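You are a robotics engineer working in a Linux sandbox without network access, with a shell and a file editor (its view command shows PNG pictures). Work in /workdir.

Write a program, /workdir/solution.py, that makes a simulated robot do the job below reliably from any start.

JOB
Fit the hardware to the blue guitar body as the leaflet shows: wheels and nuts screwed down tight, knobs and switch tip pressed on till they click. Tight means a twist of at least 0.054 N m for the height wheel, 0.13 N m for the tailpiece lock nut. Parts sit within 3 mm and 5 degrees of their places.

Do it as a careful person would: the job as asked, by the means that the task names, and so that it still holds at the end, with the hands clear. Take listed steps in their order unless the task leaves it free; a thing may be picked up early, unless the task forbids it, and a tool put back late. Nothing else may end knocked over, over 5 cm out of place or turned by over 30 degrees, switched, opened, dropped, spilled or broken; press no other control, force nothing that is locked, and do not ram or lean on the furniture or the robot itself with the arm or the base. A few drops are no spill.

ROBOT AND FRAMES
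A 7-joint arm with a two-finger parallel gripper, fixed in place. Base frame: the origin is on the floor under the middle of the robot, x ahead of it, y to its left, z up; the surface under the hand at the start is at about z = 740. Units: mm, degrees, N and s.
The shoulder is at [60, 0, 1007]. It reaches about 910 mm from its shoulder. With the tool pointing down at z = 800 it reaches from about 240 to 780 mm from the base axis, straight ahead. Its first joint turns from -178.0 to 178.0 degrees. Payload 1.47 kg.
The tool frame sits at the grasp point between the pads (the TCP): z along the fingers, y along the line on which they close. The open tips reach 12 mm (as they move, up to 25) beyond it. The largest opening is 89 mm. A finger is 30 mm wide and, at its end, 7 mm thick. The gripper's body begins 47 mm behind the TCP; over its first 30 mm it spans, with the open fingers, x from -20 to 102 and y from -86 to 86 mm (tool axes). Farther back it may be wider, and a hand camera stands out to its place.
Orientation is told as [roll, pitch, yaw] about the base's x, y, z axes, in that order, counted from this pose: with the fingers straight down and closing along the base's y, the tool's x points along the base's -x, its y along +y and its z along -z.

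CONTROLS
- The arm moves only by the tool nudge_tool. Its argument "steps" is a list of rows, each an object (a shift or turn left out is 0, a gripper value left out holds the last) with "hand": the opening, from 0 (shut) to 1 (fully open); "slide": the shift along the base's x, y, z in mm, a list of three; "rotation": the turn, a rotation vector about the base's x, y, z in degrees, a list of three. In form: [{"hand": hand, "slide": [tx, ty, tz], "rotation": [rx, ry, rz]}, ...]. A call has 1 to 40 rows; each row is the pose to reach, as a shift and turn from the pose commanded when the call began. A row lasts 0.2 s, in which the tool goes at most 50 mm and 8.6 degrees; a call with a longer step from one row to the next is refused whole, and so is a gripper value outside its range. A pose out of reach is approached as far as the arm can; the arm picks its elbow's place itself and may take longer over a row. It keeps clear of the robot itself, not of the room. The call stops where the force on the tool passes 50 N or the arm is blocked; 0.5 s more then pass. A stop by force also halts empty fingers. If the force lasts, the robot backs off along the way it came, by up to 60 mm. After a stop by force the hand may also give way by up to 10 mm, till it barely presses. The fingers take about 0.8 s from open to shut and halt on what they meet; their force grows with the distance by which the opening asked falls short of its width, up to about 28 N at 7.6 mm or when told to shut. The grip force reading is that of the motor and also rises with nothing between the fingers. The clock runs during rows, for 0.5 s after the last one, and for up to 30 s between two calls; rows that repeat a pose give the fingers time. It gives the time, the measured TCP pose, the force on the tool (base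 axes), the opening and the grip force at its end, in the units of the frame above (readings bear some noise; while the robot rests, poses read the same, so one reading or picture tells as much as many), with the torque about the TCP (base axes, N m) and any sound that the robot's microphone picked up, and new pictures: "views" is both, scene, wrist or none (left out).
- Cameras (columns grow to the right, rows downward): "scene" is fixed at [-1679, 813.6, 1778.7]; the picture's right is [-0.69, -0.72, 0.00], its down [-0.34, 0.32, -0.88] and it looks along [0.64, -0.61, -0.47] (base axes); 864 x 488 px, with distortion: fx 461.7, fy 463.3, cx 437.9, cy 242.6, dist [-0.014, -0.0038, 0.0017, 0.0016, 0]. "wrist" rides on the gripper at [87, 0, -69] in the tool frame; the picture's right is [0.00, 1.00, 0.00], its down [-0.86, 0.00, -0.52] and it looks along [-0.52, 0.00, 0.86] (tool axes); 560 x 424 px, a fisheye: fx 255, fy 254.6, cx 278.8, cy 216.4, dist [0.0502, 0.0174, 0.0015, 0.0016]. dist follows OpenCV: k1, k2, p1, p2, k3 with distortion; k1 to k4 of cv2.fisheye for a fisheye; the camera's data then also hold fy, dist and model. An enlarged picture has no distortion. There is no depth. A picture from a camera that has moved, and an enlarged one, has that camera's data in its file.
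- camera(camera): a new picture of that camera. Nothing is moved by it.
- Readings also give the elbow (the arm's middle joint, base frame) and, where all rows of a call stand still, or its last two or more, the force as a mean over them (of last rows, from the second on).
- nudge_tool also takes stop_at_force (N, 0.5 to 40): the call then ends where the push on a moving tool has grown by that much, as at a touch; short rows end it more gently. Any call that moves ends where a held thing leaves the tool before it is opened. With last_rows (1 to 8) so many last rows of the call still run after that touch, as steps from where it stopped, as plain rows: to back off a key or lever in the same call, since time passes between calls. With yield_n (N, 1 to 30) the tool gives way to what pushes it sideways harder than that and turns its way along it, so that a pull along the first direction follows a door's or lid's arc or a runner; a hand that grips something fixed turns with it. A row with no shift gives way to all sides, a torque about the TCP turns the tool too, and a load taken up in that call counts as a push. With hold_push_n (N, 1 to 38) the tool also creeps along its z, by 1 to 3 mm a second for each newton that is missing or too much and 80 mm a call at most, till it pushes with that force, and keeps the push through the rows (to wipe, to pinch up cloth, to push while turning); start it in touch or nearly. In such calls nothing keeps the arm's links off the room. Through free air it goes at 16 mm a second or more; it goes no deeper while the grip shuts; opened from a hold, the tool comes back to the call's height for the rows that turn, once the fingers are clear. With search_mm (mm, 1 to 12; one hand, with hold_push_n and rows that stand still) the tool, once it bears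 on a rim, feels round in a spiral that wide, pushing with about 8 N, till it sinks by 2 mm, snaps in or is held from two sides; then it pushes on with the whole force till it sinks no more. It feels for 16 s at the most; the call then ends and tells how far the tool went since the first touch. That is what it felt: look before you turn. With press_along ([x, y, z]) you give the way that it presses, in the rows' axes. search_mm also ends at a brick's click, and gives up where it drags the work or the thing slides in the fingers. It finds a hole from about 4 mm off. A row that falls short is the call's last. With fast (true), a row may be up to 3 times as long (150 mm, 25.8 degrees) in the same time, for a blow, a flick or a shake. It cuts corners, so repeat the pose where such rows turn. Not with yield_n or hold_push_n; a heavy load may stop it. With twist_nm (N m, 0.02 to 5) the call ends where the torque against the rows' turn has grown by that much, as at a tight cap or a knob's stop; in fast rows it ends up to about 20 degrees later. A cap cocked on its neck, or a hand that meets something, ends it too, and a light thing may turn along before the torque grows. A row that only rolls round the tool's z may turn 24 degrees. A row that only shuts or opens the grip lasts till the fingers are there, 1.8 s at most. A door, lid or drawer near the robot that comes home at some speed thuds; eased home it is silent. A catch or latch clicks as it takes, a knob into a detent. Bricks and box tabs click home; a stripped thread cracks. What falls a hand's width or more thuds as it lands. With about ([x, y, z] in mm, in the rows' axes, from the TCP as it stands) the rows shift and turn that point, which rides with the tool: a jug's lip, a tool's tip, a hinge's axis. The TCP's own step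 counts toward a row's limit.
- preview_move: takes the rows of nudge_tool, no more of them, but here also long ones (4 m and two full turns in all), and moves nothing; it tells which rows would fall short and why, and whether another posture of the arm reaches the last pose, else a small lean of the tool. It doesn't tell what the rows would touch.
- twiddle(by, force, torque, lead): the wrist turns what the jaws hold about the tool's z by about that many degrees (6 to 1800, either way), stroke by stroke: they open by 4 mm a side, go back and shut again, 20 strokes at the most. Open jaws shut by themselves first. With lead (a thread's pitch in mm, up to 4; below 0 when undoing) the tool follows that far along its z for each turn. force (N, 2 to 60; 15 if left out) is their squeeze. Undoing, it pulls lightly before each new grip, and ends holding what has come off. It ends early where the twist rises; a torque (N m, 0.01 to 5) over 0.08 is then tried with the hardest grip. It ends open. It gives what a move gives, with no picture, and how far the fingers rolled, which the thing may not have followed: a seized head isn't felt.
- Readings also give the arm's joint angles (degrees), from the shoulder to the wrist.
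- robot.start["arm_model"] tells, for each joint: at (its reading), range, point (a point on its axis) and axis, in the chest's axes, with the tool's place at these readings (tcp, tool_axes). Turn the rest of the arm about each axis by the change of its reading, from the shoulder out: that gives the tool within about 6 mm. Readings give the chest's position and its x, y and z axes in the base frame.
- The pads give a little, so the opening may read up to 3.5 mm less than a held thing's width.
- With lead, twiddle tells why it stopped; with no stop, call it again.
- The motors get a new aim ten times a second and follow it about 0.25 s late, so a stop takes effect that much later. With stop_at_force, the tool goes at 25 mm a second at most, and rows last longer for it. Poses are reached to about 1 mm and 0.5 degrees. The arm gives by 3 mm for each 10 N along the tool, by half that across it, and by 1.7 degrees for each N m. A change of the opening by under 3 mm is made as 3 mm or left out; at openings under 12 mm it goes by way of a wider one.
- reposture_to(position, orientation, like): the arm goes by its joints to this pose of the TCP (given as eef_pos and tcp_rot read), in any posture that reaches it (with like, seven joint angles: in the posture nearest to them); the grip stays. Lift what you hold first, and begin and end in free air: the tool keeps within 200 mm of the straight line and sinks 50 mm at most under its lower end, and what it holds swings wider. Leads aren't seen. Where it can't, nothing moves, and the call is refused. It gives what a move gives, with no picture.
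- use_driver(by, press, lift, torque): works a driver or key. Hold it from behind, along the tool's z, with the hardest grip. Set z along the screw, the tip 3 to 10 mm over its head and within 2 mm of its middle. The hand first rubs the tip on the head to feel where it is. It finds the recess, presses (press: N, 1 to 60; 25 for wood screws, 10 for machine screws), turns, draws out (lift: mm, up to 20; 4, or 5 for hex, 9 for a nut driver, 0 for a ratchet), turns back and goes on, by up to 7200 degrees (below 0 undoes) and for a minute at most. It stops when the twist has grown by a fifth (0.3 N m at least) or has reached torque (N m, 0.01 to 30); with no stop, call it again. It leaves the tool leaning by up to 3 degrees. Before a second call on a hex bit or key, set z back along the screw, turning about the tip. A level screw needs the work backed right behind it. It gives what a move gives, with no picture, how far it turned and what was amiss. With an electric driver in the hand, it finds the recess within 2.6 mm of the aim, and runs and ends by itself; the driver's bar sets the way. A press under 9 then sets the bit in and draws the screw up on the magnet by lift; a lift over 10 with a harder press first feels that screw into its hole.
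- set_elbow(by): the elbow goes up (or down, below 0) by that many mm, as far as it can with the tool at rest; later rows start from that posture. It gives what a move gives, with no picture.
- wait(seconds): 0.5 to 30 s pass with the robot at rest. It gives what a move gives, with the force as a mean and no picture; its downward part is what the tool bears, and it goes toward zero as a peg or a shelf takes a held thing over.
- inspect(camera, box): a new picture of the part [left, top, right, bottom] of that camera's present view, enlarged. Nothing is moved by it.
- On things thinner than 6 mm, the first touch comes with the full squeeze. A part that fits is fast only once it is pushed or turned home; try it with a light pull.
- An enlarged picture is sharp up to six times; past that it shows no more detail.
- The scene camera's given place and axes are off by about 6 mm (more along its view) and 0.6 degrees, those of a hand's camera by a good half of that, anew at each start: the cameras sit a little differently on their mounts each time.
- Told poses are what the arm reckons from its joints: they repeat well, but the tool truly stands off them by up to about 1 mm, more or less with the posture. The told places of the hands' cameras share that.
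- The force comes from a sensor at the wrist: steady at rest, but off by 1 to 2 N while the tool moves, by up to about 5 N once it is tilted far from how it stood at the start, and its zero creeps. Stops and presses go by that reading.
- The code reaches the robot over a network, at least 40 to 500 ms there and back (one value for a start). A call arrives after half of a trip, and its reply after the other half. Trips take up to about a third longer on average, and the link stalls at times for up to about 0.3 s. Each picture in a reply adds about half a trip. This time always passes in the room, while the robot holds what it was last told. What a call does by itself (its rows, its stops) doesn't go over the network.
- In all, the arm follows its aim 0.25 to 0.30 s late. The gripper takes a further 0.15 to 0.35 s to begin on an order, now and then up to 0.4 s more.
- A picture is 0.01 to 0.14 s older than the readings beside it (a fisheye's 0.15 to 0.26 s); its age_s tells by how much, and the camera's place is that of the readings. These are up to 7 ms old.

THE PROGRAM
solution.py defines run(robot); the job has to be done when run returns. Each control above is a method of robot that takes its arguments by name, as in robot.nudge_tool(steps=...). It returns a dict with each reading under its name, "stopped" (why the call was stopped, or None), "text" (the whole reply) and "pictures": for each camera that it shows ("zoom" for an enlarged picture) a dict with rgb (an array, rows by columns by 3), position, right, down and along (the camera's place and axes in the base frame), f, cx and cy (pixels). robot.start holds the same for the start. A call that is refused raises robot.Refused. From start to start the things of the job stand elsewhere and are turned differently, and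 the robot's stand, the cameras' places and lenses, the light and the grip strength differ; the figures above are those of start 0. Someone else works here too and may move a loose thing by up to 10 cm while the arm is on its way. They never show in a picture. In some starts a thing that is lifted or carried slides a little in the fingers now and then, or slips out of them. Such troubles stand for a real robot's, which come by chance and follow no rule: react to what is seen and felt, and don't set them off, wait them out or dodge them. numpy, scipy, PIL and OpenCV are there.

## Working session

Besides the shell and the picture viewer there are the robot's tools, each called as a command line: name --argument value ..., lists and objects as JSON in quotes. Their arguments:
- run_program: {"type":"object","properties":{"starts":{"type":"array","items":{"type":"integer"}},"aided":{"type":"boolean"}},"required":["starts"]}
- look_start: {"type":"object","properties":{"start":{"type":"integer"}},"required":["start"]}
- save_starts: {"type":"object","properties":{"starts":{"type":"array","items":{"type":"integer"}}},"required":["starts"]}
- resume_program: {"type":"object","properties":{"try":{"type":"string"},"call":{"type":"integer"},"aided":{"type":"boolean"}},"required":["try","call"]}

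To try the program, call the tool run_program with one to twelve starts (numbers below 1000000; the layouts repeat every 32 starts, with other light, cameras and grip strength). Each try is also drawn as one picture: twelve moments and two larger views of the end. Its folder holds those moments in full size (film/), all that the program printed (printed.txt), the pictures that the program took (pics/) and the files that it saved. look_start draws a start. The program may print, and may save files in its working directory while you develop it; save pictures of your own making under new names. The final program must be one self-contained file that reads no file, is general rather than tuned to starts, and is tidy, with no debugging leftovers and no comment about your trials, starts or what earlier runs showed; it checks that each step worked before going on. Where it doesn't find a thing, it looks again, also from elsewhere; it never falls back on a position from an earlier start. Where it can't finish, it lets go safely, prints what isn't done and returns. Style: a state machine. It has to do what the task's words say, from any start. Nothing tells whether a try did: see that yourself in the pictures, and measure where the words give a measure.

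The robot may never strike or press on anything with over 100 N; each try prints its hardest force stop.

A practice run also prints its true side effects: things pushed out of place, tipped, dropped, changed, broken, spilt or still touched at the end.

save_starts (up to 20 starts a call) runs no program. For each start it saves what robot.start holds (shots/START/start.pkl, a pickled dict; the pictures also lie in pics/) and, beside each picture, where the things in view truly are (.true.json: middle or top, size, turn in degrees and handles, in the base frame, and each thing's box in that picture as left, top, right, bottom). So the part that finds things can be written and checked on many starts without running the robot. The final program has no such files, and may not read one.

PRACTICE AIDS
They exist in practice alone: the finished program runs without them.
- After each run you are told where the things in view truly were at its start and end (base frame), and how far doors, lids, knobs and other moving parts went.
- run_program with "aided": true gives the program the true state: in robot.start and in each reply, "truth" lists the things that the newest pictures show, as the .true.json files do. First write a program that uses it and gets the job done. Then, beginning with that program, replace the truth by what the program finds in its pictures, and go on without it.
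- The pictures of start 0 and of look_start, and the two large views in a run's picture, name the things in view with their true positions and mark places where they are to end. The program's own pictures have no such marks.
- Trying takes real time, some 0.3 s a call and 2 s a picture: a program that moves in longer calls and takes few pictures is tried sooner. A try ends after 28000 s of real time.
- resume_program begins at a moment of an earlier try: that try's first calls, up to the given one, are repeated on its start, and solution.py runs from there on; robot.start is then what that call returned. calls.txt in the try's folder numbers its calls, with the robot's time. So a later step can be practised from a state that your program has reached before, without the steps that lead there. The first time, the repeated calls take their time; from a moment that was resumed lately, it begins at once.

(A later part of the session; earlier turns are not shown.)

```bash
cd /workdir && cat src/m_fit.py
```

```text
# ---------------------------------------------------------------- the job, as a state machine

ATTEMPTS = 12
HOVER_HEIGHT = 32.0
POKES = [(0, 0), (1.1, 0), (-1.1, 0), (2.2, 0), (-2.2, 0), (0.6, 1), (-0.6, -1), (-0.6, 1), (0.6, -1), (3.3, 0), (-3.3, 0)]


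class State(enum.Enum):
    FIND_BODY = enum.auto()
    TRUE_CAMERA = enum.auto()
    SURVEY = enum.auto()
    NEXT_STEP = enum.auto()
    LOCATE = enum.auto()
    SEARCH = enum.auto()
    PLAN = enum.auto()
    SHOVE = enum.auto()
    PICK = enum.auto()
    RESTAGE = enum.auto()
    HOVER = enum.auto()
    INSERT = enum.auto()
    SCREW = enum.auto()
    PRESS = enum.auto()
    CHECK = enum.auto()
    INSPECT = enum.auto()
    RECOVER = enum.auto()
    GIVE_UP = enum.auto()
    DONE = enum.auto()


class Fitter:
    """Each state has a method of its name, which does that state's work and gives the next state."""

    def __init__(self, robot):
        self.robot, self.arm = robot, Arm(robot)
        self.eyes = Eyes(robot, self.arm)
        self.scout = Scout(robot, self.arm, self.eyes)
        self.placed, self.attempts = {}, collections.Counter()
        self.step = self.part = self.grasp = self.place = self.failed = self.last_seen = self.doubted = None
        self.shunned, self.direct, self.holding, self.clicks, self.unsure = [], False, False, 0, None

    def run(self, state=State.FIND_BODY):
        while state is not State.DONE:
            log(self, state)  # DEV
            try:
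                state = getattr(self, state.name.lower())()
            except (Trouble, self.robot.Refused) as trouble:
                print(f"Trouble in {state.name}: {trouble}")
                self.attempts[self.step] += 1
                self.failed = self.failed if state is State.RECOVER else state
                spent = self.attempts[self.step] > ATTEMPTS
                state = State.DONE if state is State.GIVE_UP else State.GIVE_UP if spent else State.RECOVER
        for step in STEPS:
            if step not in self.placed:
                print(f"Not done: the {step.kind.name} at {step.at} on the body")

    # ------------------------------------------------------------ helpers

    @property
    def world(self):
        return self.scout.world

    def planner(self):
        return Planner(self.arm, self.eyes, self.world, self.part, self.step, self.shunned)

    def loose(self, kind):
        return [part for part in self.world.parts if part.kind is kind and not part.fitted]

    def jaws_full(self):
        return self.grasp.width - 4 < self.arm.opening < self.grasp.width + 2.5

    def foot_height(self):
        """The height of the held part's foot over the body."""
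        return self.world.body.local((self.arm.tool @ self.grasp.held).p)[2]

    def tool_for(self, height, aside=(0, 0), twist=0.0):
        """The tool's pose with the held part at a height over its place, shifted along the jaws' width and their line."""
        place = self.world.body @ Pose((*self.place.p[:2], height), turn(Z, twist) @ self.place.R)
        tool = place @ self.grasp.held.inverse()
        line = unit(tool.R[:, 1] * [1, 1, 0])
        return tool.shifted(aside[0] * np.cross(Z, line) + aside[1] * line)

    def carry(self, tool):
        travel(self.arm, self.world.relief([self.part]), tool, load=self.grasp.held @ self.part.kind.hull)
        if not self.jaws_full():
            raise Trouble(f"the {self.part.kind.name} has left the jaws")

    def let_go(self, spare):
        """Opens the jaws by some millimetres and draws the hand back."""
        arm = self.arm
        self.part.pose, self.part.fresh, self.holding = arm.tool @ self.grasp.held, False, False
        arm.grip(min(self.grasp.width + spare, FULL_OPENING))
        self.draw_back()

    def draw_back(self):
        if self.arm.feel(-way_in(self.arm.tool.R) * STANDOFF, 12, 2.5):
            raise Trouble(f"the hand did not come away freely ({self.arm.stopped})")

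    def descend(self, tool, force):
        """Goes straight to a pose, slowly at the end. Tells how far short of it a touch has left the tool."""
        arm, way = self.arm, way_in(tool.R)
        if (tool.p - arm.aim.p) @ way < 4 or not arm.feel(tool.p - 3 * way - arm.aim.p, force, 1.5):
            arm.feel(tool.p - arm.aim.p, force, 0.5)
        return (tool.p - arm.tool.p) @ way

    def beneath(self):
        """The humbucker that the present part is to go round, if it is a pickup ring."""
        return next((part for step, part in self.placed.items() if self.step.kind is PICKUP_RING and step.at == self.step.at), None)

    # ------------------------------------------------------------ getting to know the bench

    def find_body(self):
        self.scout.find_body()
        return State.TRUE_CAMERA

    def true_camera(self):
        self.scout.true_camera()
        return State.SURVEY

    def survey(self):
        world = self.world
        world.parts = [Part(kind, world.board @ Pose((*at, STAND_HEIGHT))) for at, kind, _ in STANDS if kind]
        for zones in (NEAR_ZONES, FAR_ZONES):
            if self.scout.search(zones, False, {step.kind for step in STEPS}):
                break
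        return State.NEXT_STEP

    def next_step(self):
        todo = [step for step in STEPS if step not in self.placed]
        if not todo:
            return State.INSPECT
        self.step, self.part, self.shunned = todo[0], None, []
        return State.LOCATE

    def locate(self):
        choices = self.loose(self.step.kind)
        if self.part not in choices:
            self.part = max(choices, key=lambda part: part.pose.axis[2], default=None)
        if self.part is not None and not self.part.fresh:
            self.last_seen = self.part.centre
            self.part = self.scout.locate(self.part)
        return State.PLAN if self.part else State.SEARCH

    def search(self):
        """Looks for a missing part where it was last seen, then everywhere."""
        kind = self.step.kind
        nearby = [[tuple(self.world.board.local(self.last_seen)[:2])]] if self.last_seen is not None else []
        for zones in (*nearby, NEAR_ZONES + FAR_ZONES):
            if self.scout.search(zones, True, [kind]):
                break
        if not self.loose(kind):
            self.attempts[self.step] += ATTEMPTS // 3
            raise Trouble(f"no {kind.name} is to be seen")
        return State.LOCATE

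    # ------------------------------------------------------------ taking a part

    def plan(self):
        self.attempts[self.step] += 1
        if self.attempts[self.step] > ATTEMPTS:
            return State.GIVE_UP
        planner = self.planner()
        self.grasp = planner.direct_grasp(self.part)
        self.direct = self.grasp is not None
        self.grasp = self.grasp or planner.staging_grasp()
        return State.PICK if self.grasp else State.SHOVE

    def shove(self):
        """Pushes a part away from what keeps the fingers from it."""
        shove = self.planner().shove()
        if shove is None:
            raise Trouble(f"there is no room to take the {self.part.kind.name}")
        tool, push = shove
        travel(self.arm, self.world.relief(), tool.shifted(-way_in(tool.R) * STANDOFF), FULL_OPENING)
        if self.descend(tool, 3) < 2:
            self.arm.feel(push, 5, 1.5)
            self.arm.feel(-unit(push) * 2, 5)
            self.part.pose = self.part.pose.shifted(0.6 * (self.arm.tool.p - tool.p) * [1, 1, 0])
        self.draw_back()
        self.part.fresh = False
        return State.LOCATE

    def pick(self):
        arm, part, grasp, kind = self.arm, self.part, self.grasp, self.part.kind
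        travel(arm, self.world.relief(), grasp.tool.shifted(-way_in(grasp.tool.R) * STANDOFF), grasp.opening)
        if self.has_moved(self.eyes.shoot(ball(part.centre, kind.radius + 10))):
            part.fresh = False
            return State.LOCATE
        self.shunned.append(grasp.tool.R)
        to_ground = 2.5 * (self.direct and kind is SWITCH_TIP)
        if self.descend(grasp.tool.shifted(-Z * to_ground), 2.5) > 1.8 + to_ground:
            raise Trouble(f"the fingers met something on their way to the {kind.name}")
        ground_error = hand_clearance(self.world.ground(), arm.tool, arm.opening, 0) if to_ground and arm.stopped else 0
        note("ground", ground_error, arm.stopped is not None) if to_ground else None  # DEV
        held = arm.tool.inverse() @ grasp.tool.shifted(Z * ground_error) @ grasp.held
        self.grasp = grasp._replace(held=held.shifted(Y * (grasp.held @ (Z * kind.waist) - held @ (Z * kind.waist))))
        arm.grip(0)
        note("gripped", arm.opening, "of", grasp.width, "F", arm.force, "lean", angle(grasp.tool.axis, -Z))  # DEV
        if not self.jaws_full():
            raise Trouble(f"the jaws shut to {arm.opening:.1f} mm, not to the width of the {kind.name}")
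        self.holding, self.clicks = True, arm.clicks
        self.draw_back()
        self.shunned.pop()
        return State.HOVER if self.direct else State.RESTAGE

    def has_moved(self, view):
        """Whether a view shows that the part is no longer where the grasp was planned for it."""
        part = self.part
        hidden = behind(self.world.relief([part], pins=False))
        seen, share = follow(part.kind.edges, part.pose, view, 6, (2, 2, 0.05, 0.05, 0.05, 2), hidden)
        length = match(part.kind, part.pose, [view], hidden)[1]
        note("before grasp", seen.p - part.pose.p, share, length)  # DEV
        confirmed = self.doubted is not None and np.linalg.norm(self.doubted - part.centre) < 1.5
        self.doubted = part.centre
        return not confirmed and length > 2 * part.kind.radius and (share < 0.35 or np.linalg.norm(seen.p - part.pose.p) > 1.5)

    def restage(self):
        """Sets the held part down on a free place of the board, to take it again in a better way."""
        kind = self.part.kind
        tool = self.direct and self.planner().staging_pose(self.grasp) or self.grasp.refuge
        self.carry(tool.shifted(-way_in(tool.R) * STANDOFF))
        short = self.descend(tool.shifted(way_in(tool.R) * 0.7), 2.5)
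        note("set down short", short, "lean", angle(tool.axis, -Z), "T", angle((tool @ self.grasp.held).axis, Z), self.world.board.local(tool.p))  # DEV
        self.let_go(9)
        pose = self.part.pose
        if pose.axis[2] > 0.6:
            pose = pose.turned(swing(pose.axis, Z), self.part.centre)
        self.part.pose = pose.shifted(Z * (self.world.board.p[2] - (pose @ kind.hull)[:, 2].min()))
        return State.LOCATE

    # ------------------------------------------------------------ fitting it

    def hover(self):
        """Holds the part over its place, and sees just where the two are. A slanting hand needs two views for that."""
        kind = self.part.kind
        for afresh in (False, True):
            if afresh:
                self.scout.follow_body()
            self.place = self.planner().hold_at(self.grasp)
            if self.place is None:
                return State.RESTAGE
            spot = self.world.body @ (*self.step.at, 0)
            top = self.world.relief([self.part]).at(spot, 5) - spot[2]
            height, views = max(HOVER_HEIGHT, top + 8 + kind.half[0] * kind.round), []
            place = ball(spot + Z * top / 2, kind.radius + 12)
            if abs(self.grasp.held.axis[2]) < 0.95:
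                self.carry(self.tool_for(height + 75))
                views.append(self.eyes.shoot(place))
            self.carry(self.tool_for(height))
            views.append(self.eyes.shoot(np.vstack([ball(self.arm.tool @ self.grasp.held @ kind.middle, kind.radius + 6), place])))
            self.sight_part(views[-1])
            if self.sight_place(views) or afresh:
                return State.INSERT

    def sight_part(self, view):
        """Corrects the pose of the part in the jaws."""
        kind, held = self.part.kind, self.grasp.held
        expected, line = view.tool @ held, unit(view.tool.R[:, 1] * [1, 1, 0])
        axes, slanting = np.column_stack([np.cross(line, Z), line, Z]), abs(held.axis[2]) < 0.95
        slack = (*((0.05, 1.5, 1.5) if slanting else (1.5, 1.5, 0.05)), 0.3, 0.3, 0.01 if kind.round else 1)
        seen, share = follow(kind.edges, expected, view, 5, slack, behind(), axes)
        off = axes.T @ (seen.p - expected.p)
        dev_in_hand(self, view, expected, seen, share, axes)  # DEV
        if share > 0.35:
            off[0] *= 1 if abs(off[0]) > 1.5 else 1 / 3
            self.grasp = self.grasp._replace(held=view.tool.inverse() @ Pose(expected.p + axes @ off, expected.R if kind.round else seen.R))

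    def sight_place(self, views):
        """Corrects the body's pose by what shows round the place. Tells whether that was about as expected."""
        world, under, kind = self.world, self.beneath(), self.part.kind
        frame = world.body @ Pose((*self.step.at, 0))
        if under:
            edges = under.kind.edges.placed(frame.inverse() @ under.pose)
            hidden = behind(world.relief([self.part, under], pins=False))
        else:
            edges = EXACT_EDGES.placed(frame.inverse() @ world.body)
            edges = Edges(edges.rows[plan_distance(edges.point, np.zeros(3)) < kind.radius + 12])
            hidden = behind(world.relief([self.part], pins=False), Part(kind, views[-1].tool @ self.grasp.held))
        seen, share = follow(edges, frame, views[0], 4, (1, 1, 0.01, 0.01, 0.01, 0.2), hidden)
        if len(views) > 1:
            seen = fit_pose(edges, seen, views, (1.2, 0.8, 0.5, 0.5), (1, 1, 1, 0.01, 0.01, 0.01), hidden)
        note("place", views[0].tool.R.T @ (seen.p - frame.p), share, agreement(edges, seen, views, hidden)[1])  # DEV
        good = share > 0.4 and plan_distance(seen.p, frame.p) < 2.5
        if good:
            world.move_body(seen.shifted(Z * (frame.p - seen.p)) @ frame.inverse() @ world.body)
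        if under:
            lying = world.body.inverse() @ under.pose
            self.place = Pose(lying.p, turn(Z, wrap(2 * bearing(lying.R[:, 0])) / 2) @ self.place.R)
        return good

    def poke(self, aside, height):
        """Lowers the part from a height, twisting it if it is round and meets a rim. Tells how low its foot came."""
        arm, step = self.arm, self.step
        twist = TWIST if step.kind.round else 0
        if arm.aim.p[2] < self.tool_for(height).p[2]:
            arm.move(Pose([*arm.aim.p[:2], self.tool_for(height).p[2]], arm.aim.R), stride=3)
        start = self.tool_for(height, aside, -twist / 2)
        arm.move(Pose([*start.p[:2], arm.aim.p[2]], start.R))
        note("poke", aside, "off", (hand_axes(yaw_and_lean(arm.tool.R)[0]).T @ ((arm.tool @ self.grasp.held).p - self.world.body @ self.place.p))[:2], end="")  # DEV
        self.descend(self.tool_for(step.caught - 0.8, aside, -twist / 2), 3)
        note("touch", self.foot_height(), arm.force, end="")  # DEV
        for way in (1, -1):
            before = self.foot_height()
            if before < step.caught:
                break
            arm.feel(-Z * min(3, before - step.caught + 2), 8, 0.4, way * twist, (arm.tool @ self.grasp.held).p)
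            note("push", self.foot_height(), arm.force, end="")  # DEV
            if self.foot_height() > before - 0.5:
                break
        note("")  # DEV
        return self.foot_height()

    def insert(self):
        """Gets the part onto its pin or into its rim, and lowers it as far as the hand has room."""
        arm, step = self.arm, self.step
        heights = []
        for aside in POKES:
            heights.append(self.poke(aside, max(heights, default=step.clear) + 2))
            if heights[-1] < step.caught or not self.jaws_full():
                break
        else:
            if min(heights) > np.median(heights) - 1 or self.poke(POKES[np.argmin(heights)], max(heights) + 2) > min(heights) + 0.6:
                raise Trouble(f"the {step.kind.name} does not go onto its place")
        if not self.jaws_full():
            raise Trouble(f"the {step.kind.name} has left the jaws")
        relief, spare = self.world.relief([self.part]), 4.5
        drops = np.arange(0, self.foot_height() - step.home + 1, 0.5)
        clear = [hand_clearance(relief, arm.aim.shifted(-Z * drop), self.grasp.width + spare) > 0.3 for drop in drops]
        room = drops[np.logical_and.accumulate(clear)].max(initial=0)
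        if room > 0.5:
            self.descend(arm.aim.shifted(-Z * room), 5)
        note("lowered", self.foot_height(), "room", room, arm.force)  # DEV
        self.part.fitted = True
        if step.lead:
            self.part.pose, self.holding = arm.tool @ self.grasp.held, False
            return State.SCREW
        self.let_go(spare)
        self.part.pose = Pose(self.world.body @ (*self.place.p[:2], min(step.home + 2 * step.clicks, step.caught)), self.part.pose.R)
        return State.PRESS if step.clicks else State.CHECK

    def screw(self):
        """Turns the part down till the twist rises to its torque, and does so again at once in a new grip."""
        arm, step, body, kind = self.arm, self.step, self.world.body, self.part.kind
        width = 2 * kind.half[0]
        axes = hand_axes(arm.azimuth(self.part.centre))
        height, stopped_before = body.local(self.part.pose.p)[2], False

        def at(foot):
            return Pose(body @ (*step.at, foot + kind.tips + tip_reach(width)) - axes @ self.eyes.grip_offset, axes)

        if np.linalg.norm(arm.tool.p - at(height).p) > 5:
            travel(arm, self.world.relief(), at(height + STANDOFF), width + 8)
            if self.descend(at(height), 3) > 2:
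                raise Trouble(f"the fingers met something on their way to the {kind.name}")
        arm.grip(width + 8)
        for _ in range(10):
            arm.move(at(height))
            turns = np.clip((height - step.home) / step.lead + 0.5, 1, 3)
            lead = np.clip((height - step.home) / turns, 0.02, step.lead)
            rolled = arm.twiddle(by=float(360 * turns), lead=float(lead), force=15, torque=step.torque)
            height = max(height - lead * rolled / 360, step.home)
            stopped = "rose to the torque" in (arm.stopped or "")
            self.part.fast, stopped_before = stopped and stopped_before and rolled < 25, stopped
            note("twiddle", turns, height, arm.stopped, rolled)  # DEV
            if self.part.fast:
                break
        self.part.pose = body @ Pose((*step.at, height))
        arm.move(at(height))
        dev_tightness(self)  # DEV
        self.draw_back()
        if not self.part.fast:
            raise Trouble(f"the {kind.name} does not come tight")
        return State.CHECK

    def press(self):
        """Presses the part home from above with the finger tips, harder each time till it clicks."""
        arm, step, relief = self.arm, self.step, self.world.relief([self.part])
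        top = self.world.body @ (*step.at, 0) + Z * (self.part.pose.p[2] - self.world.body.p[2] + step.kind.height)
        opening = 0 if step.kind is SWITCH_TIP else 6
        tools = [Pose(top + Z * tip_reach(opening) - R @ self.eyes.grip_offset, R) for R in map(hand_axes, range(0, 360, 30))]
        tool = min(tools, key=lambda tool: abs(arm.roll_of(tool)) + 1000 * (hand_clearance(relief, tool, opening) < 5))
        travel(arm, self.world.relief(), tool.shifted(Z * 15), opening)
        self.descend(tool.shifted(-Z * 10), 2.5)
        note("press touch", self.world.body.local(arm.tool.p)[2] - tip_reach(opening) - step.kind.height)  # DEV
        for force in (20, 29, 38):
            arm.feel(-Z * (force / 3 + 8), force, 0.5)
            note("press", force, self.world.body.local(arm.tool.p)[2] - tip_reach(opening) - step.kind.height, arm.force, arm.clicks - self.clicks)  # DEV
            arm.move(Pose(tool.p + Z * 1, tool.R), stride=3)
            self.part.fast = arm.clicks > self.clicks
            if self.part.fast:
                break
        self.part.pose = Pose(self.world.body @ (*step.at, step.home), self.part.pose.R)
        self.draw_back()
        return State.CHECK

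    def check(self):
        """Looks whether the part sits at its place."""
        world, step, part, kind = self.world, self.step, self.part, self.part.kind
        self.arm.grip(FULL_OPENING)
        views = self.scout.views_round(part.centre, kind.radius + 10, [part])
        hidden = behind(world.relief([part], pins=False))
        fits = [fit_pose(kind.edges, part.pose.shifted(Z * up), views, (2, 2, 1.2, 1.2, 0.7, 0.5, 0.5), (2, 2, 2, 3, 3, 3), hidden)
                for up in (0, 3, 6)]
        share, part.pose = max(((match(kind, fit, views, hidden)[0], fit) for fit in fits), key=lambda fit: fit[0])
        off = world.body.local(part.pose.p) - (*step.at, step.home)
        askew = 0 if kind.round else abs(wrap(2 * bearing(world.body.R.T @ part.pose.R[:, 0])) / 2)
        over_place = share > 0.42 and np.hypot(*off[:2]) < 2.2 and max(angle(part.pose.axis, Z), askew) < 3.5
        note("check", off, angle(part.pose.axis, Z), askew, share, len(views))  # DEV
        OVER.append((len(SHOTS) - 1, kind.name, part.pose.p, part.pose.R))  # DEV
        down = off[2] < 1.8
        if (part.fast and (down or not over_place)) if step.lead or step.clicks else (over_place and down):
            self.placed[step] = part
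            return State.NEXT_STEP
        self.placed.pop(step, None)
        self.attempts[step] += 1
        if over_place and (step.lead or step.clicks) and self.attempts[step] % 4:
            return State.SCREW if step.lead else State.PRESS
        print(f"The {kind.name} does not sit at its place")
        part.fitted = part.fast = part.fresh = False
        return State.LOCATE

    def inspect(self):
        """Looks over the whole work, and checks again each loose part that does not show where it was left."""
        world = self.world
        if self.unsure is None:
            view = self.scout.look(world.body @ (0, 20, 240), patch(world.body, (-145, 125), (-70, 115)))
            self.unsure = []
            for step, part in self.placed.items():
                share, length = match(part.kind, part.pose, [view], behind(world.relief([part], pins=False))) if view else (0, math.inf)
                note("inspect", part.kind.name, share, length)  # DEV
                if not part.fast and share < 0.45 and length > 3 * part.kind.radius:
                    self.unsure.append(step)
        if self.unsure:
            self.step = self.unsure.pop(0)
            self.part = self.placed[self.step]
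            return State.CHECK
        return State.DONE

    # ------------------------------------------------------------ when something has gone wrong

    def free_hand(self):
        """Takes the hand away from whatever it is near. What does not come along freely is let go where it is."""
        arm, part = self.arm, self.part
        if self.holding and (self.failed is State.PICK or not self.jaws_full()):
            pose, self.holding = arm.tool @ self.grasp.held, False
            part.pose = pose.shifted(Z * (self.world.ground().at(pose.p) - (pose @ part.kind.hull)[:, 2].min()))
        if self.failed in (State.PICK, State.SCREW):
            arm.grip(self.grasp.opening)
        if self.world is None or hand_clearance(self.world.relief(), arm.tool, arm.opening, 8) < 0.7 * STANDOFF:
            try:
                self.draw_back()
            except Trouble:
                if not self.holding:
                    raise
                self.let_go(6)
        arm.untangle()

    def recover(self):
        """Picks the work up again from what the hand holds once it is free."""
        part = self.part
        self.free_hand()
        if self.failed in (State.FIND_BODY, State.TRUE_CAMERA):
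            return State.FIND_BODY
        if self.failed in (State.SURVEY, State.INSPECT):
            return self.failed
        if self.holding:
            part.fitted = False
            return State.RESTAGE
        if part is not None:
            part.fresh = False
        return State.CHECK if part is not None and part.fitted else State.LOCATE

    def give_up(self):
        """Sets down what the hand holds, on a free place or else right below it, and takes the hand away."""
        arm = self.arm
        for _ in range(3):
            with contextlib.suppress(Trouble, self.robot.Refused):
                self.free_hand()
                if self.holding:
                    self.restage()
                break
        if self.holding and self.descend(Pose([*arm.aim.p[:2], self.world.bench], arm.aim.R), 3) > 2:
            self.let_go(9)
        return State.DONE
```

```bash
cd /workdir && cat src/a_geom.py src/b_shape.py src/d_parts.py
```

```text
import collections
import contextlib
import enum
import functools
import itertools
import math
from typing import NamedTuple

import cv2
import numpy as np
from scipy.spatial import ConvexHull
from scipy.spatial.transform import Rotation

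# ---------------------------------------------------------------- geometry

X, Y, Z = np.eye(3)


def unit(v):
    v = np.asarray(v, float)
    return v / (np.linalg.norm(v, axis=-1, keepdims=True) + 1e-12)


def spin(vector):
    """Rotation matrix of a rotation vector in radians."""
    return cv2.Rodrigues(np.asarray(vector, float))[0]


def turn(axis, degrees):
    return spin(unit(axis) * math.radians(degrees))


def turn_vector(R):
    """Rotation vector of a matrix, in degrees."""
    return Rotation.from_matrix(R).as_rotvec(degrees=True)


def angle(a, b):
    return math.degrees(math.acos(np.clip(unit(a) @ unit(b), -1, 1)))


def swing(a, b):
    """The shortest rotation that takes direction a to direction b."""
    axis = np.cross(a, b)
    if np.linalg.norm(axis) < 1e-9:
        axis = np.cross(a, X if abs(unit(a)[0]) < 0.9 else Y)
    return turn(axis, angle(a, b))


def bearing(v):
    return math.degrees(math.atan2(v[1], v[0]))


def heading(degrees):
    return np.array([math.cos(math.radians(degrees)), math.sin(math.radians(degrees)), 0.0])


def wrap(degrees):
    return (degrees + 180) % 360 - 180


def plan_distance(a, b):
    return np.linalg.norm((np.asarray(a) - b)[..., :2], axis=-1)


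class Pose:
    """A rigid placement: axes R and origin p."""

    def __init__(self, p=(0, 0, 0), R=np.eye(3)):
        self.p, self.R = np.array(p, float), np.array(R, float)

    def __matmul__(self, other):
        if isinstance(other, Pose):
            return Pose(self.R @ other.p + self.p, self.R @ other.R)
        return np.asarray(other, float) @ self.R.T + self.p

    def inverse(self):
        return Pose(-self.R.T @ self.p, self.R.T)

    def local(self, points):
        return (np.asarray(points, float) - self.p) @ self.R

    def shifted(self, by):
        return Pose(self.p + by, self.R)

    def turned(self, R, about):
        return Pose(about + R @ (self.p - about), R @ self.R)

    @property
    def axis(self):
        return self.R[:, 2]


# ---------------------------------------------------------------- shapes


class Edges:
    """Points on a shape's edges, with tangents and the normals of the two faces that meet there.

    Each shows where it is part of the outline; one with a crease weight also shows on the inside.
    """

    def __init__(self, rows):
        self.rows = rows = np.asarray(rows, float).reshape(-1, 13)
        self.point, self.tangent = rows[:, 0:3], rows[:, 3:6]
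        self.face1, self.face2, self.crease = rows[:, 6:9], rows[:, 9:12], rows[:, 12]

    def __add__(self, other):
        return Edges(np.vstack([self.rows, other.rows]))

    def placed(self, pose):
        turned = [v @ pose.R.T for v in (self.tangent, self.face1, self.face2)]
        return Edges(np.column_stack([pose @ self.point, *turned, self.crease]))


def rounded_path(half, sides):
    """Points round a rectangle (which may shrink to a line or a point), with outward normals."""
    angles = (np.arange(sides) * 360 / sides).reshape(4, -1)
    points, normals = [], []
    for quarter, sign in zip(angles, ((1, 1), (-1, 1), (-1, -1), (1, -1))):
        for a in [*quarter, quarter[0] + 90]:
            points.append([sign[0] * half[0], sign[1] * half[1], 0.0])
            normals.append(heading(a))
    return np.array(points), np.array(normals)


def swept_edges(path, normals, profile, pitch, upright=0.0):
    """Edges of a profile of (offset, height, crease) points swept round a closed path."""
    rings = [path + r * normals + z * Z for r, z, _ in profile]
    along = np.roll(rings[int(np.argmax([r for r, _, _ in profile]))], -1, 0)
    along = along - rings[int(np.argmax([r for r, _, _ in profile]))]
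    keep = np.linalg.norm(along, axis=1) > 1e-6
    outward = unit(np.cross(along[keep], Z))
    slopes = [(0.0, -1.0)] + [unit([b[1] - a[1], a[0] - b[0]]) for a, b in zip(profile, profile[1:])] + [(0.0, 1.0)]
    faces = [outward * nr + nz * Z for nr, nz in slopes]
    rows = []
    for k, ring in enumerate(rings):
        start, step = ring[keep], np.roll(ring, -1, 0)[keep] - ring[keep]
        ends = np.cumsum(np.linalg.norm(step, axis=1))
        count = max(12, int(ends[-1] / pitch))
        for s in (np.arange(count) + 0.5) * ends[-1] / count:
            i = int(np.searchsorted(ends, s))
            at = start[i] + step[i] - unit(step[i]) * (ends[i] - s)
            rows.append([*at, *unit(step[i]), *faces[k][i], *faces[k + 1][i], profile[k][2]])
        if k + 1 < len(rings) and profile[k + 1][1] != profile[k][1]:
            rise = rings[k + 1][keep] - start
            count = int(np.linalg.norm(rise[0]) / pitch + 0.3)
            for i in range(len(start)):
                for s in (np.arange(count) + 0.5) / max(count, 1):
                    rows.append([*(start[i] + s * rise[i]), *unit(rise[i]), *faces[k + 1][i], *faces[k + 1][i - 1], upright])
    return Edges(rows)


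def marking(at, radius, half=(0, 0), facing=1, pitch=1.2, weight=1.0):
    """A closed line drawn on a flat face that looks up (facing 1) or down (-1)."""
    edges = swept_edges(*rounded_path(half, 32), [(radius, 0, weight)], pitch).placed(Pose(at))
    edges.face1[:] = edges.face2[:] = facing * Z
    return edges


class Solid:
    """A profile of (radius, height, crease) points swept round a rectangle of the given half sizes."""

    def __init__(self, profile, half=(0, 0), at=(0, 0, 0), sides=32):
        self.profile, self.half, self.at, self.sides = profile, np.array(half, float), np.array(at, float), sides
        self.radii, self.heights = np.array(profile, float)[:, :2].T

    def edges(self, pitch):
        return swept_edges(*rounded_path(self.half, self.sides), self.profile, pitch).placed(Pose(self.at))

    def distance(self, points):
        """About how far points lie outside (below 0: inside)."""
        q = points - self.at
        over = np.abs(q[..., :2]) - self.half
        side = np.linalg.norm(np.maximum(over, 0), axis=-1) + np.minimum(over.max(-1), 0)
        side = side - np.interp(q[..., 2], self.heights, self.radii)
        end = np.maximum(self.heights[0] - q[..., 2], q[..., 2] - self.heights[-1])
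        return np.hypot(np.maximum(side, 0), np.maximum(end, 0)) + np.minimum(np.maximum(side, end), 0)

    def hull(self):
        path, normals = rounded_path(self.half, 24)
        return np.vstack([path + r * normals + z * Z for r, z, _ in self.profile]) + self.at


def block(low, high):
    low, high = np.array(low, float), np.array(high, float)
    return Solid([(0.01, low[2], 1), (0.01, high[2], 1)], (high - low)[:2] / 2, [*(low + high)[:2] / 2, 0])


# ---------------------------------------------------------------- the things of the job (mm)

BODY_OUTLINE = [
    (210, -6), (208, 50), (202, 78), (192, 102), (177, 123), (158, 138), (138, 148), (117, 154), (90, 154), (66, 150),
    (49, 144), (28, 133), (-13, 112), (-30, 105), (-48, 103), (-61, 106), (-102, 122), (-124, 126), (-145, 127),
    (-165, 126), (-188, 118), (-196, 110), (-204, 98), (-206, 90), (-204, 78), (-192, 66), (-171, 56), (-162, 49),
    (-155, 40), (-150, 28), (-143, 27), (-143, -27), (-148, -28), (-145, -48), (-146, -56), (-150, -62), (-165, -76),
    (-170, -86), (-169, -96), (-164, -106), (-156, -114), (-146, -118), (-132, -120), (-112, -121), (-83, -117),
    (-37, -105), (-25, -104), (-17, -106), (0, -112), (26, -131), (44, -142), (70, -152), (96, -156), (119, -156),
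    (144, -151), (162, -142), (177, -128), (192, -106), (202, -79), (208, -50)]
BODY_HEIGHT = 44.0
BOARD_HALF, BOARD_HEIGHT, BOARD_RIM, BENCH_FRONT = (450.0, 175.0), 13.0, 4.0, -210.0
CAVITY_HALF, CAVITY_DEPTH = (19.85, 35.85), 17.0

# Places on the body: from the middle of its top, towards the tail and away from the knobs.
NECK_CAVITY, BRIDGE_CAVITY, SWITCH = (-91, 0), (11, 0), (-111, 84)
POSTS, STUDS = [(55, 37), (55, -37)], [(99, 41), (99, -41)]
INNER_POTS, OUTER_POTS = [(71, -88), (123, -76)], [(101, -128), (153, -112)]

POST = [Solid([(2, 0, 0), (2, 18, 0.3), (1, 19, 1)])]
STUD = [Solid([(3, 0, 0), (3, 25, 0.3), (2, 26, 1)])]
POT = [Solid([(3, 2, 0), (3, 10.1, 1), (2.17, 11, 1)])]
LEVER = [Solid([(6, 0, 0), (6, 5, 0.5), (5, 6, 1)]), Solid([(3.6, 6, 0), (3.6, 11.5, 1)]),
         Solid([(1.75, 11.5, 0), (1.75, 21.4, 0.3), (1.16, 22, 1)])]
FITTINGS = ([(at, POST) for at in POSTS] + [(at, STUD) for at in STUDS]
            + [(at, POT) for at in INNER_POTS + OUTER_POTS] + [(SWITCH, LEVER)])


def joined(list_of_edges):
    return sum(list_of_edges[1:], list_of_edges[0])


class Kind:
    """A kind of part: its solids about its foot's middle, the lines drawn on it, and how it is held.

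    pitch: spacing of its edge points; yellow: whether it is amber, brass or gold;
    waist: height at which the jaws meet it; tips: height of the finger tips when it is held upright;
    beneath: solids that do not show from above.
    """

    def __init__(self, name, solids, marks, pitch, waist, tips, yellow=False, beneath=()):
        self.name, self.pitch, self.waist, self.tips, self.yellow = name, pitch, waist, tips, yellow
        self.solids = [*solids, *beneath]
        self.edges = joined([s.edges(pitch) for s in solids] + marks)
        self.hull = np.vstack([s.hull() for s in self.solids])
        self.half, self.height = self.hull[:, :2].max(0), self.hull[:, 2].max()
        self.middle = Z * self.height / 2
        self.radius = np.linalg.norm(self.hull - self.middle, axis=1).max()
        self.round = not solids[0].half.any()

    def distance(self, points):
        return np.min([s.distance(points) for s in self.solids], 0)


def eased(radius, height, edge, half):
    """A solid whose upper and lower edges are rounded."""
    lower = [(radius - edge + 0.01, 0, 0), (radius - 0.3 * edge, 0.3 * edge, 0.4), (radius, edge, 0)]
    return Solid(lower + [(r, height - z, crease) for r, z, crease in lower[::-1]], half, sides=16)


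def bore(radius, height=0.0, y=0.0):
    """The mouth of a hole, in a part's foot or at a height in its top."""
    return marking((0, y, height), radius, facing=1 if height else -1, pitch=0.8 if y == 0 else 1.2)


def bores(spacing, radius, height):
    return [bore(radius, z, y) for y in (-spacing, spacing) for z in (0, height)]


def knob(name, yellow):
    return Kind(name, [Solid([(12.5, 0, 1), (11.9, 12.5, 0.4), (10.6, 14, 0.4)])],
                [marking((0, 0, 14.2), 7), bore(3.3)], 1.3, 6.5, 3.0, yellow)


def humbucker(name, yellow):
    poles = [marking((x, y, 26.5), 2.3) for x in (-9, 9) for y in range(-25, 26, 10)]
    return Kind(name, [eased(2.2, 26.2, 2.2, (16.75, 32.75))], poles, 2.0, 13, 15, yellow)


SADDLES = [Solid([(0.1, 10.1, 0), (0.1, 13.3, 0.7)], (1.2, 4.1), (0, 10.4 * (i - 2.5), 0), 4) for i in range(6)]
SPACER = Kind("spacer", [Solid([(6.5, 0, 1), (6.5, 7.6, 1)])], [bore(3.3), bore(3.3, 7.6)], 0.9, 3.8, 1.0)
WHEEL = Kind("height wheel", [Solid([(8.85, 2.5, 1), (8.85, 6.8, 1)])], [bore(4.5), bore(2.3), bore(2.3, 6.8)],
             1.0, 4.6, 1.3, yellow=True, beneath=[Solid([(4.5, 0, 1), (4.5, 2.5, 0)])])
TAILPIECE = Kind("tailpiece", [eased(8.9, 11, 1.0, (0, 41))], bores(41, 3.8, 11), 2.0, 5.5, 1.5)
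BRIDGE = Kind("bridge", [eased(6.4, 10.1, 0.7, (0, 36.6)), *SADDLES], bores(37, 2.6, 10.1), 1.8, 5, 1.3)
NUT = Kind("lock nut", [Solid([(8.35, 0, 1), (8.35, 9, 0.5), (7.7, 9.1, 0), (7.6, 10.3, 0), (7, 11, 1)])],
           [bore(3.2)], 1.0, 4.8, 2.2)
BLACK_HUMBUCKER, GOLD_HUMBUCKER = humbucker("black humbucker", False), humbucker("gold humbucker", True)
PICKUP_RING = Kind("pickup ring", [Solid([(2, 0, 1), (2, 6.7, 1)], (21, 43.5))],
                   [marking((0, 0, z), 0.01, (19.5, 35.4), 1 if z else -1, 2.0) for z in (0, 6.7)], 2.0, 3.3, 0.8)
AMBER_KNOB, BLACK_KNOB = knob("amber knob", True), knob("black knob", False)
SWITCH_RING = Kind("switch ring", [Solid([(17, 0, 0.3), (17, 1.6, 1)])], [bore(6.5), bore(6.5, 1.6)], 1.5, 0.8, -2.0)
SWITCH_TIP = Kind("switch tip", [Solid([(3.85, 0, 1), (5, 11.2, 0), (4, 14.8, 0), (1.8, 16, 0)])], [bore(2.1)], 0.7, 9.5, 4.0)
TIP_LYING_HEIGHT, TIP_LYING_TILT = 4.8, 88.7

# Kinds of the same shape, and the kinds that are the same either way up.
SHAPES = [[SPACER], [WHEEL], [NUT], [SWITCH_TIP], [SWITCH_RING], [AMBER_KNOB, BLACK_KNOB],
          [TAILPIECE], [BRIDGE], [PICKUP_RING], [GOLD_HUMBUCKER, BLACK_HUMBUCKER]]
REVERSIBLE = [SPACER, TAILPIECE, PICKUP_RING, SWITCH_RING]


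class Step(NamedTuple):
    """A part's place, and the heights of its foot over the body: clear of its pin or rim, caught on it, and home."""
    kind: Kind
    at: tuple
    clear: float
    caught: float
    home: float
    lead: float = 0.0
    torque: float = 0.0
    clicks: bool = False


# In the leaflet's order.
STEPS = [*(Step(SPACER, at, 26, 23.5, 0) for at in STUDS),
         *(Step(WHEEL, at, 19, 16.5, 0, lead=0.7, torque=0.085) for at in POSTS),
         Step(TAILPIECE, (99, 0), 26, 23, 7.6),
         Step(BRIDGE, (55, 0), 19, 16, 6.8),
         *(Step(NUT, at, 26, 24.9, 18.5, lead=1.0, torque=0.19) for at in STUDS),
         Step(BLACK_HUMBUCKER, BRIDGE_CAVITY, 0, -3.5, -15.8),
         Step(GOLD_HUMBUCKER, NECK_CAVITY, 0, -3.5, -15.8),
         *(Step(PICKUP_RING, at, 10.4, 7, 0) for at in (BRIDGE_CAVITY, NECK_CAVITY)),
         *(Step(AMBER_KNOB, at, 11, 8.5, 2.6, clicks=True) for at in INNER_POTS),
         *(Step(BLACK_KNOB, at, 11, 8.5, 2.6, clicks=True) for at in OUTER_POTS),
         Step(SWITCH_RING, SWITCH, 6, 4, 0),
         Step(SWITCH_TIP, SWITCH, 22, 19.5, 12, clicks=True)]

# The work board's stands: place, the parts that wait on them, and the stand itself.
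STAND_HEIGHT = 8.0
PEG = [Solid([(5, 0, 0), (5, 8, 1)]), Solid([(2, 8, 0), (2, 12, 1)])]
RAILS = [block((-19, y - 3, 0), (19, y + 3, 8)) for y in (-41, 41)]
STANDS = [((275, -125), WHEEL, PEG), ((330, -125), WHEEL, PEG), ((275, -68), SPACER, PEG), ((330, -68), SPACER, PEG),
          ((400, -100), SWITCH_RING, [Solid([(11, 0, 0), (11, 8, 1)]), Solid([(5.5, 8, 0), (5.5, 12, 1)])]),
          ((400, -25), None, [Solid([(6, 0, 0), (6, 8, 1)]), Solid([(1.5, 8, 0), (1.5, 12, 1)])]),
          ((-325, 0), PICKUP_RING, RAILS), ((-405, 0), PICKUP_RING, RAILS)]


def body_edges():
    """Edges of the bare body: its outline, and its exact features."""
    path = np.column_stack([BODY_OUTLINE, np.zeros(len(BODY_OUTLINE))])
    outline = swept_edges(path, 0 * path, [(0, -BODY_HEIGHT, 0), (0, -1.5, 1)], 5.0)
    cavities = [marking((*at, -0.15), 0.5, np.subtract(CAVITY_HALF, 0.5), pitch=2.0) for at in (NECK_CAVITY, BRIDGE_CAVITY)]
    fittings = [s.edges(1.0).placed(Pose((*at, 0))) for at, solids in FITTINGS for s in solids]
    return outline, joined(cavities + fittings)


OUTLINE_EDGES, EXACT_EDGES = body_edges()
BOARD_EDGES = (Solid([(0.01, -BOARD_HEIGHT, 1), (0.01, 0, 1)], BOARD_HALF, sides=4).edges(2.0)
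               + marking((0, 0, 0), 0.01, np.subtract(BOARD_HALF, BOARD_RIM), pitch=2.0))
```

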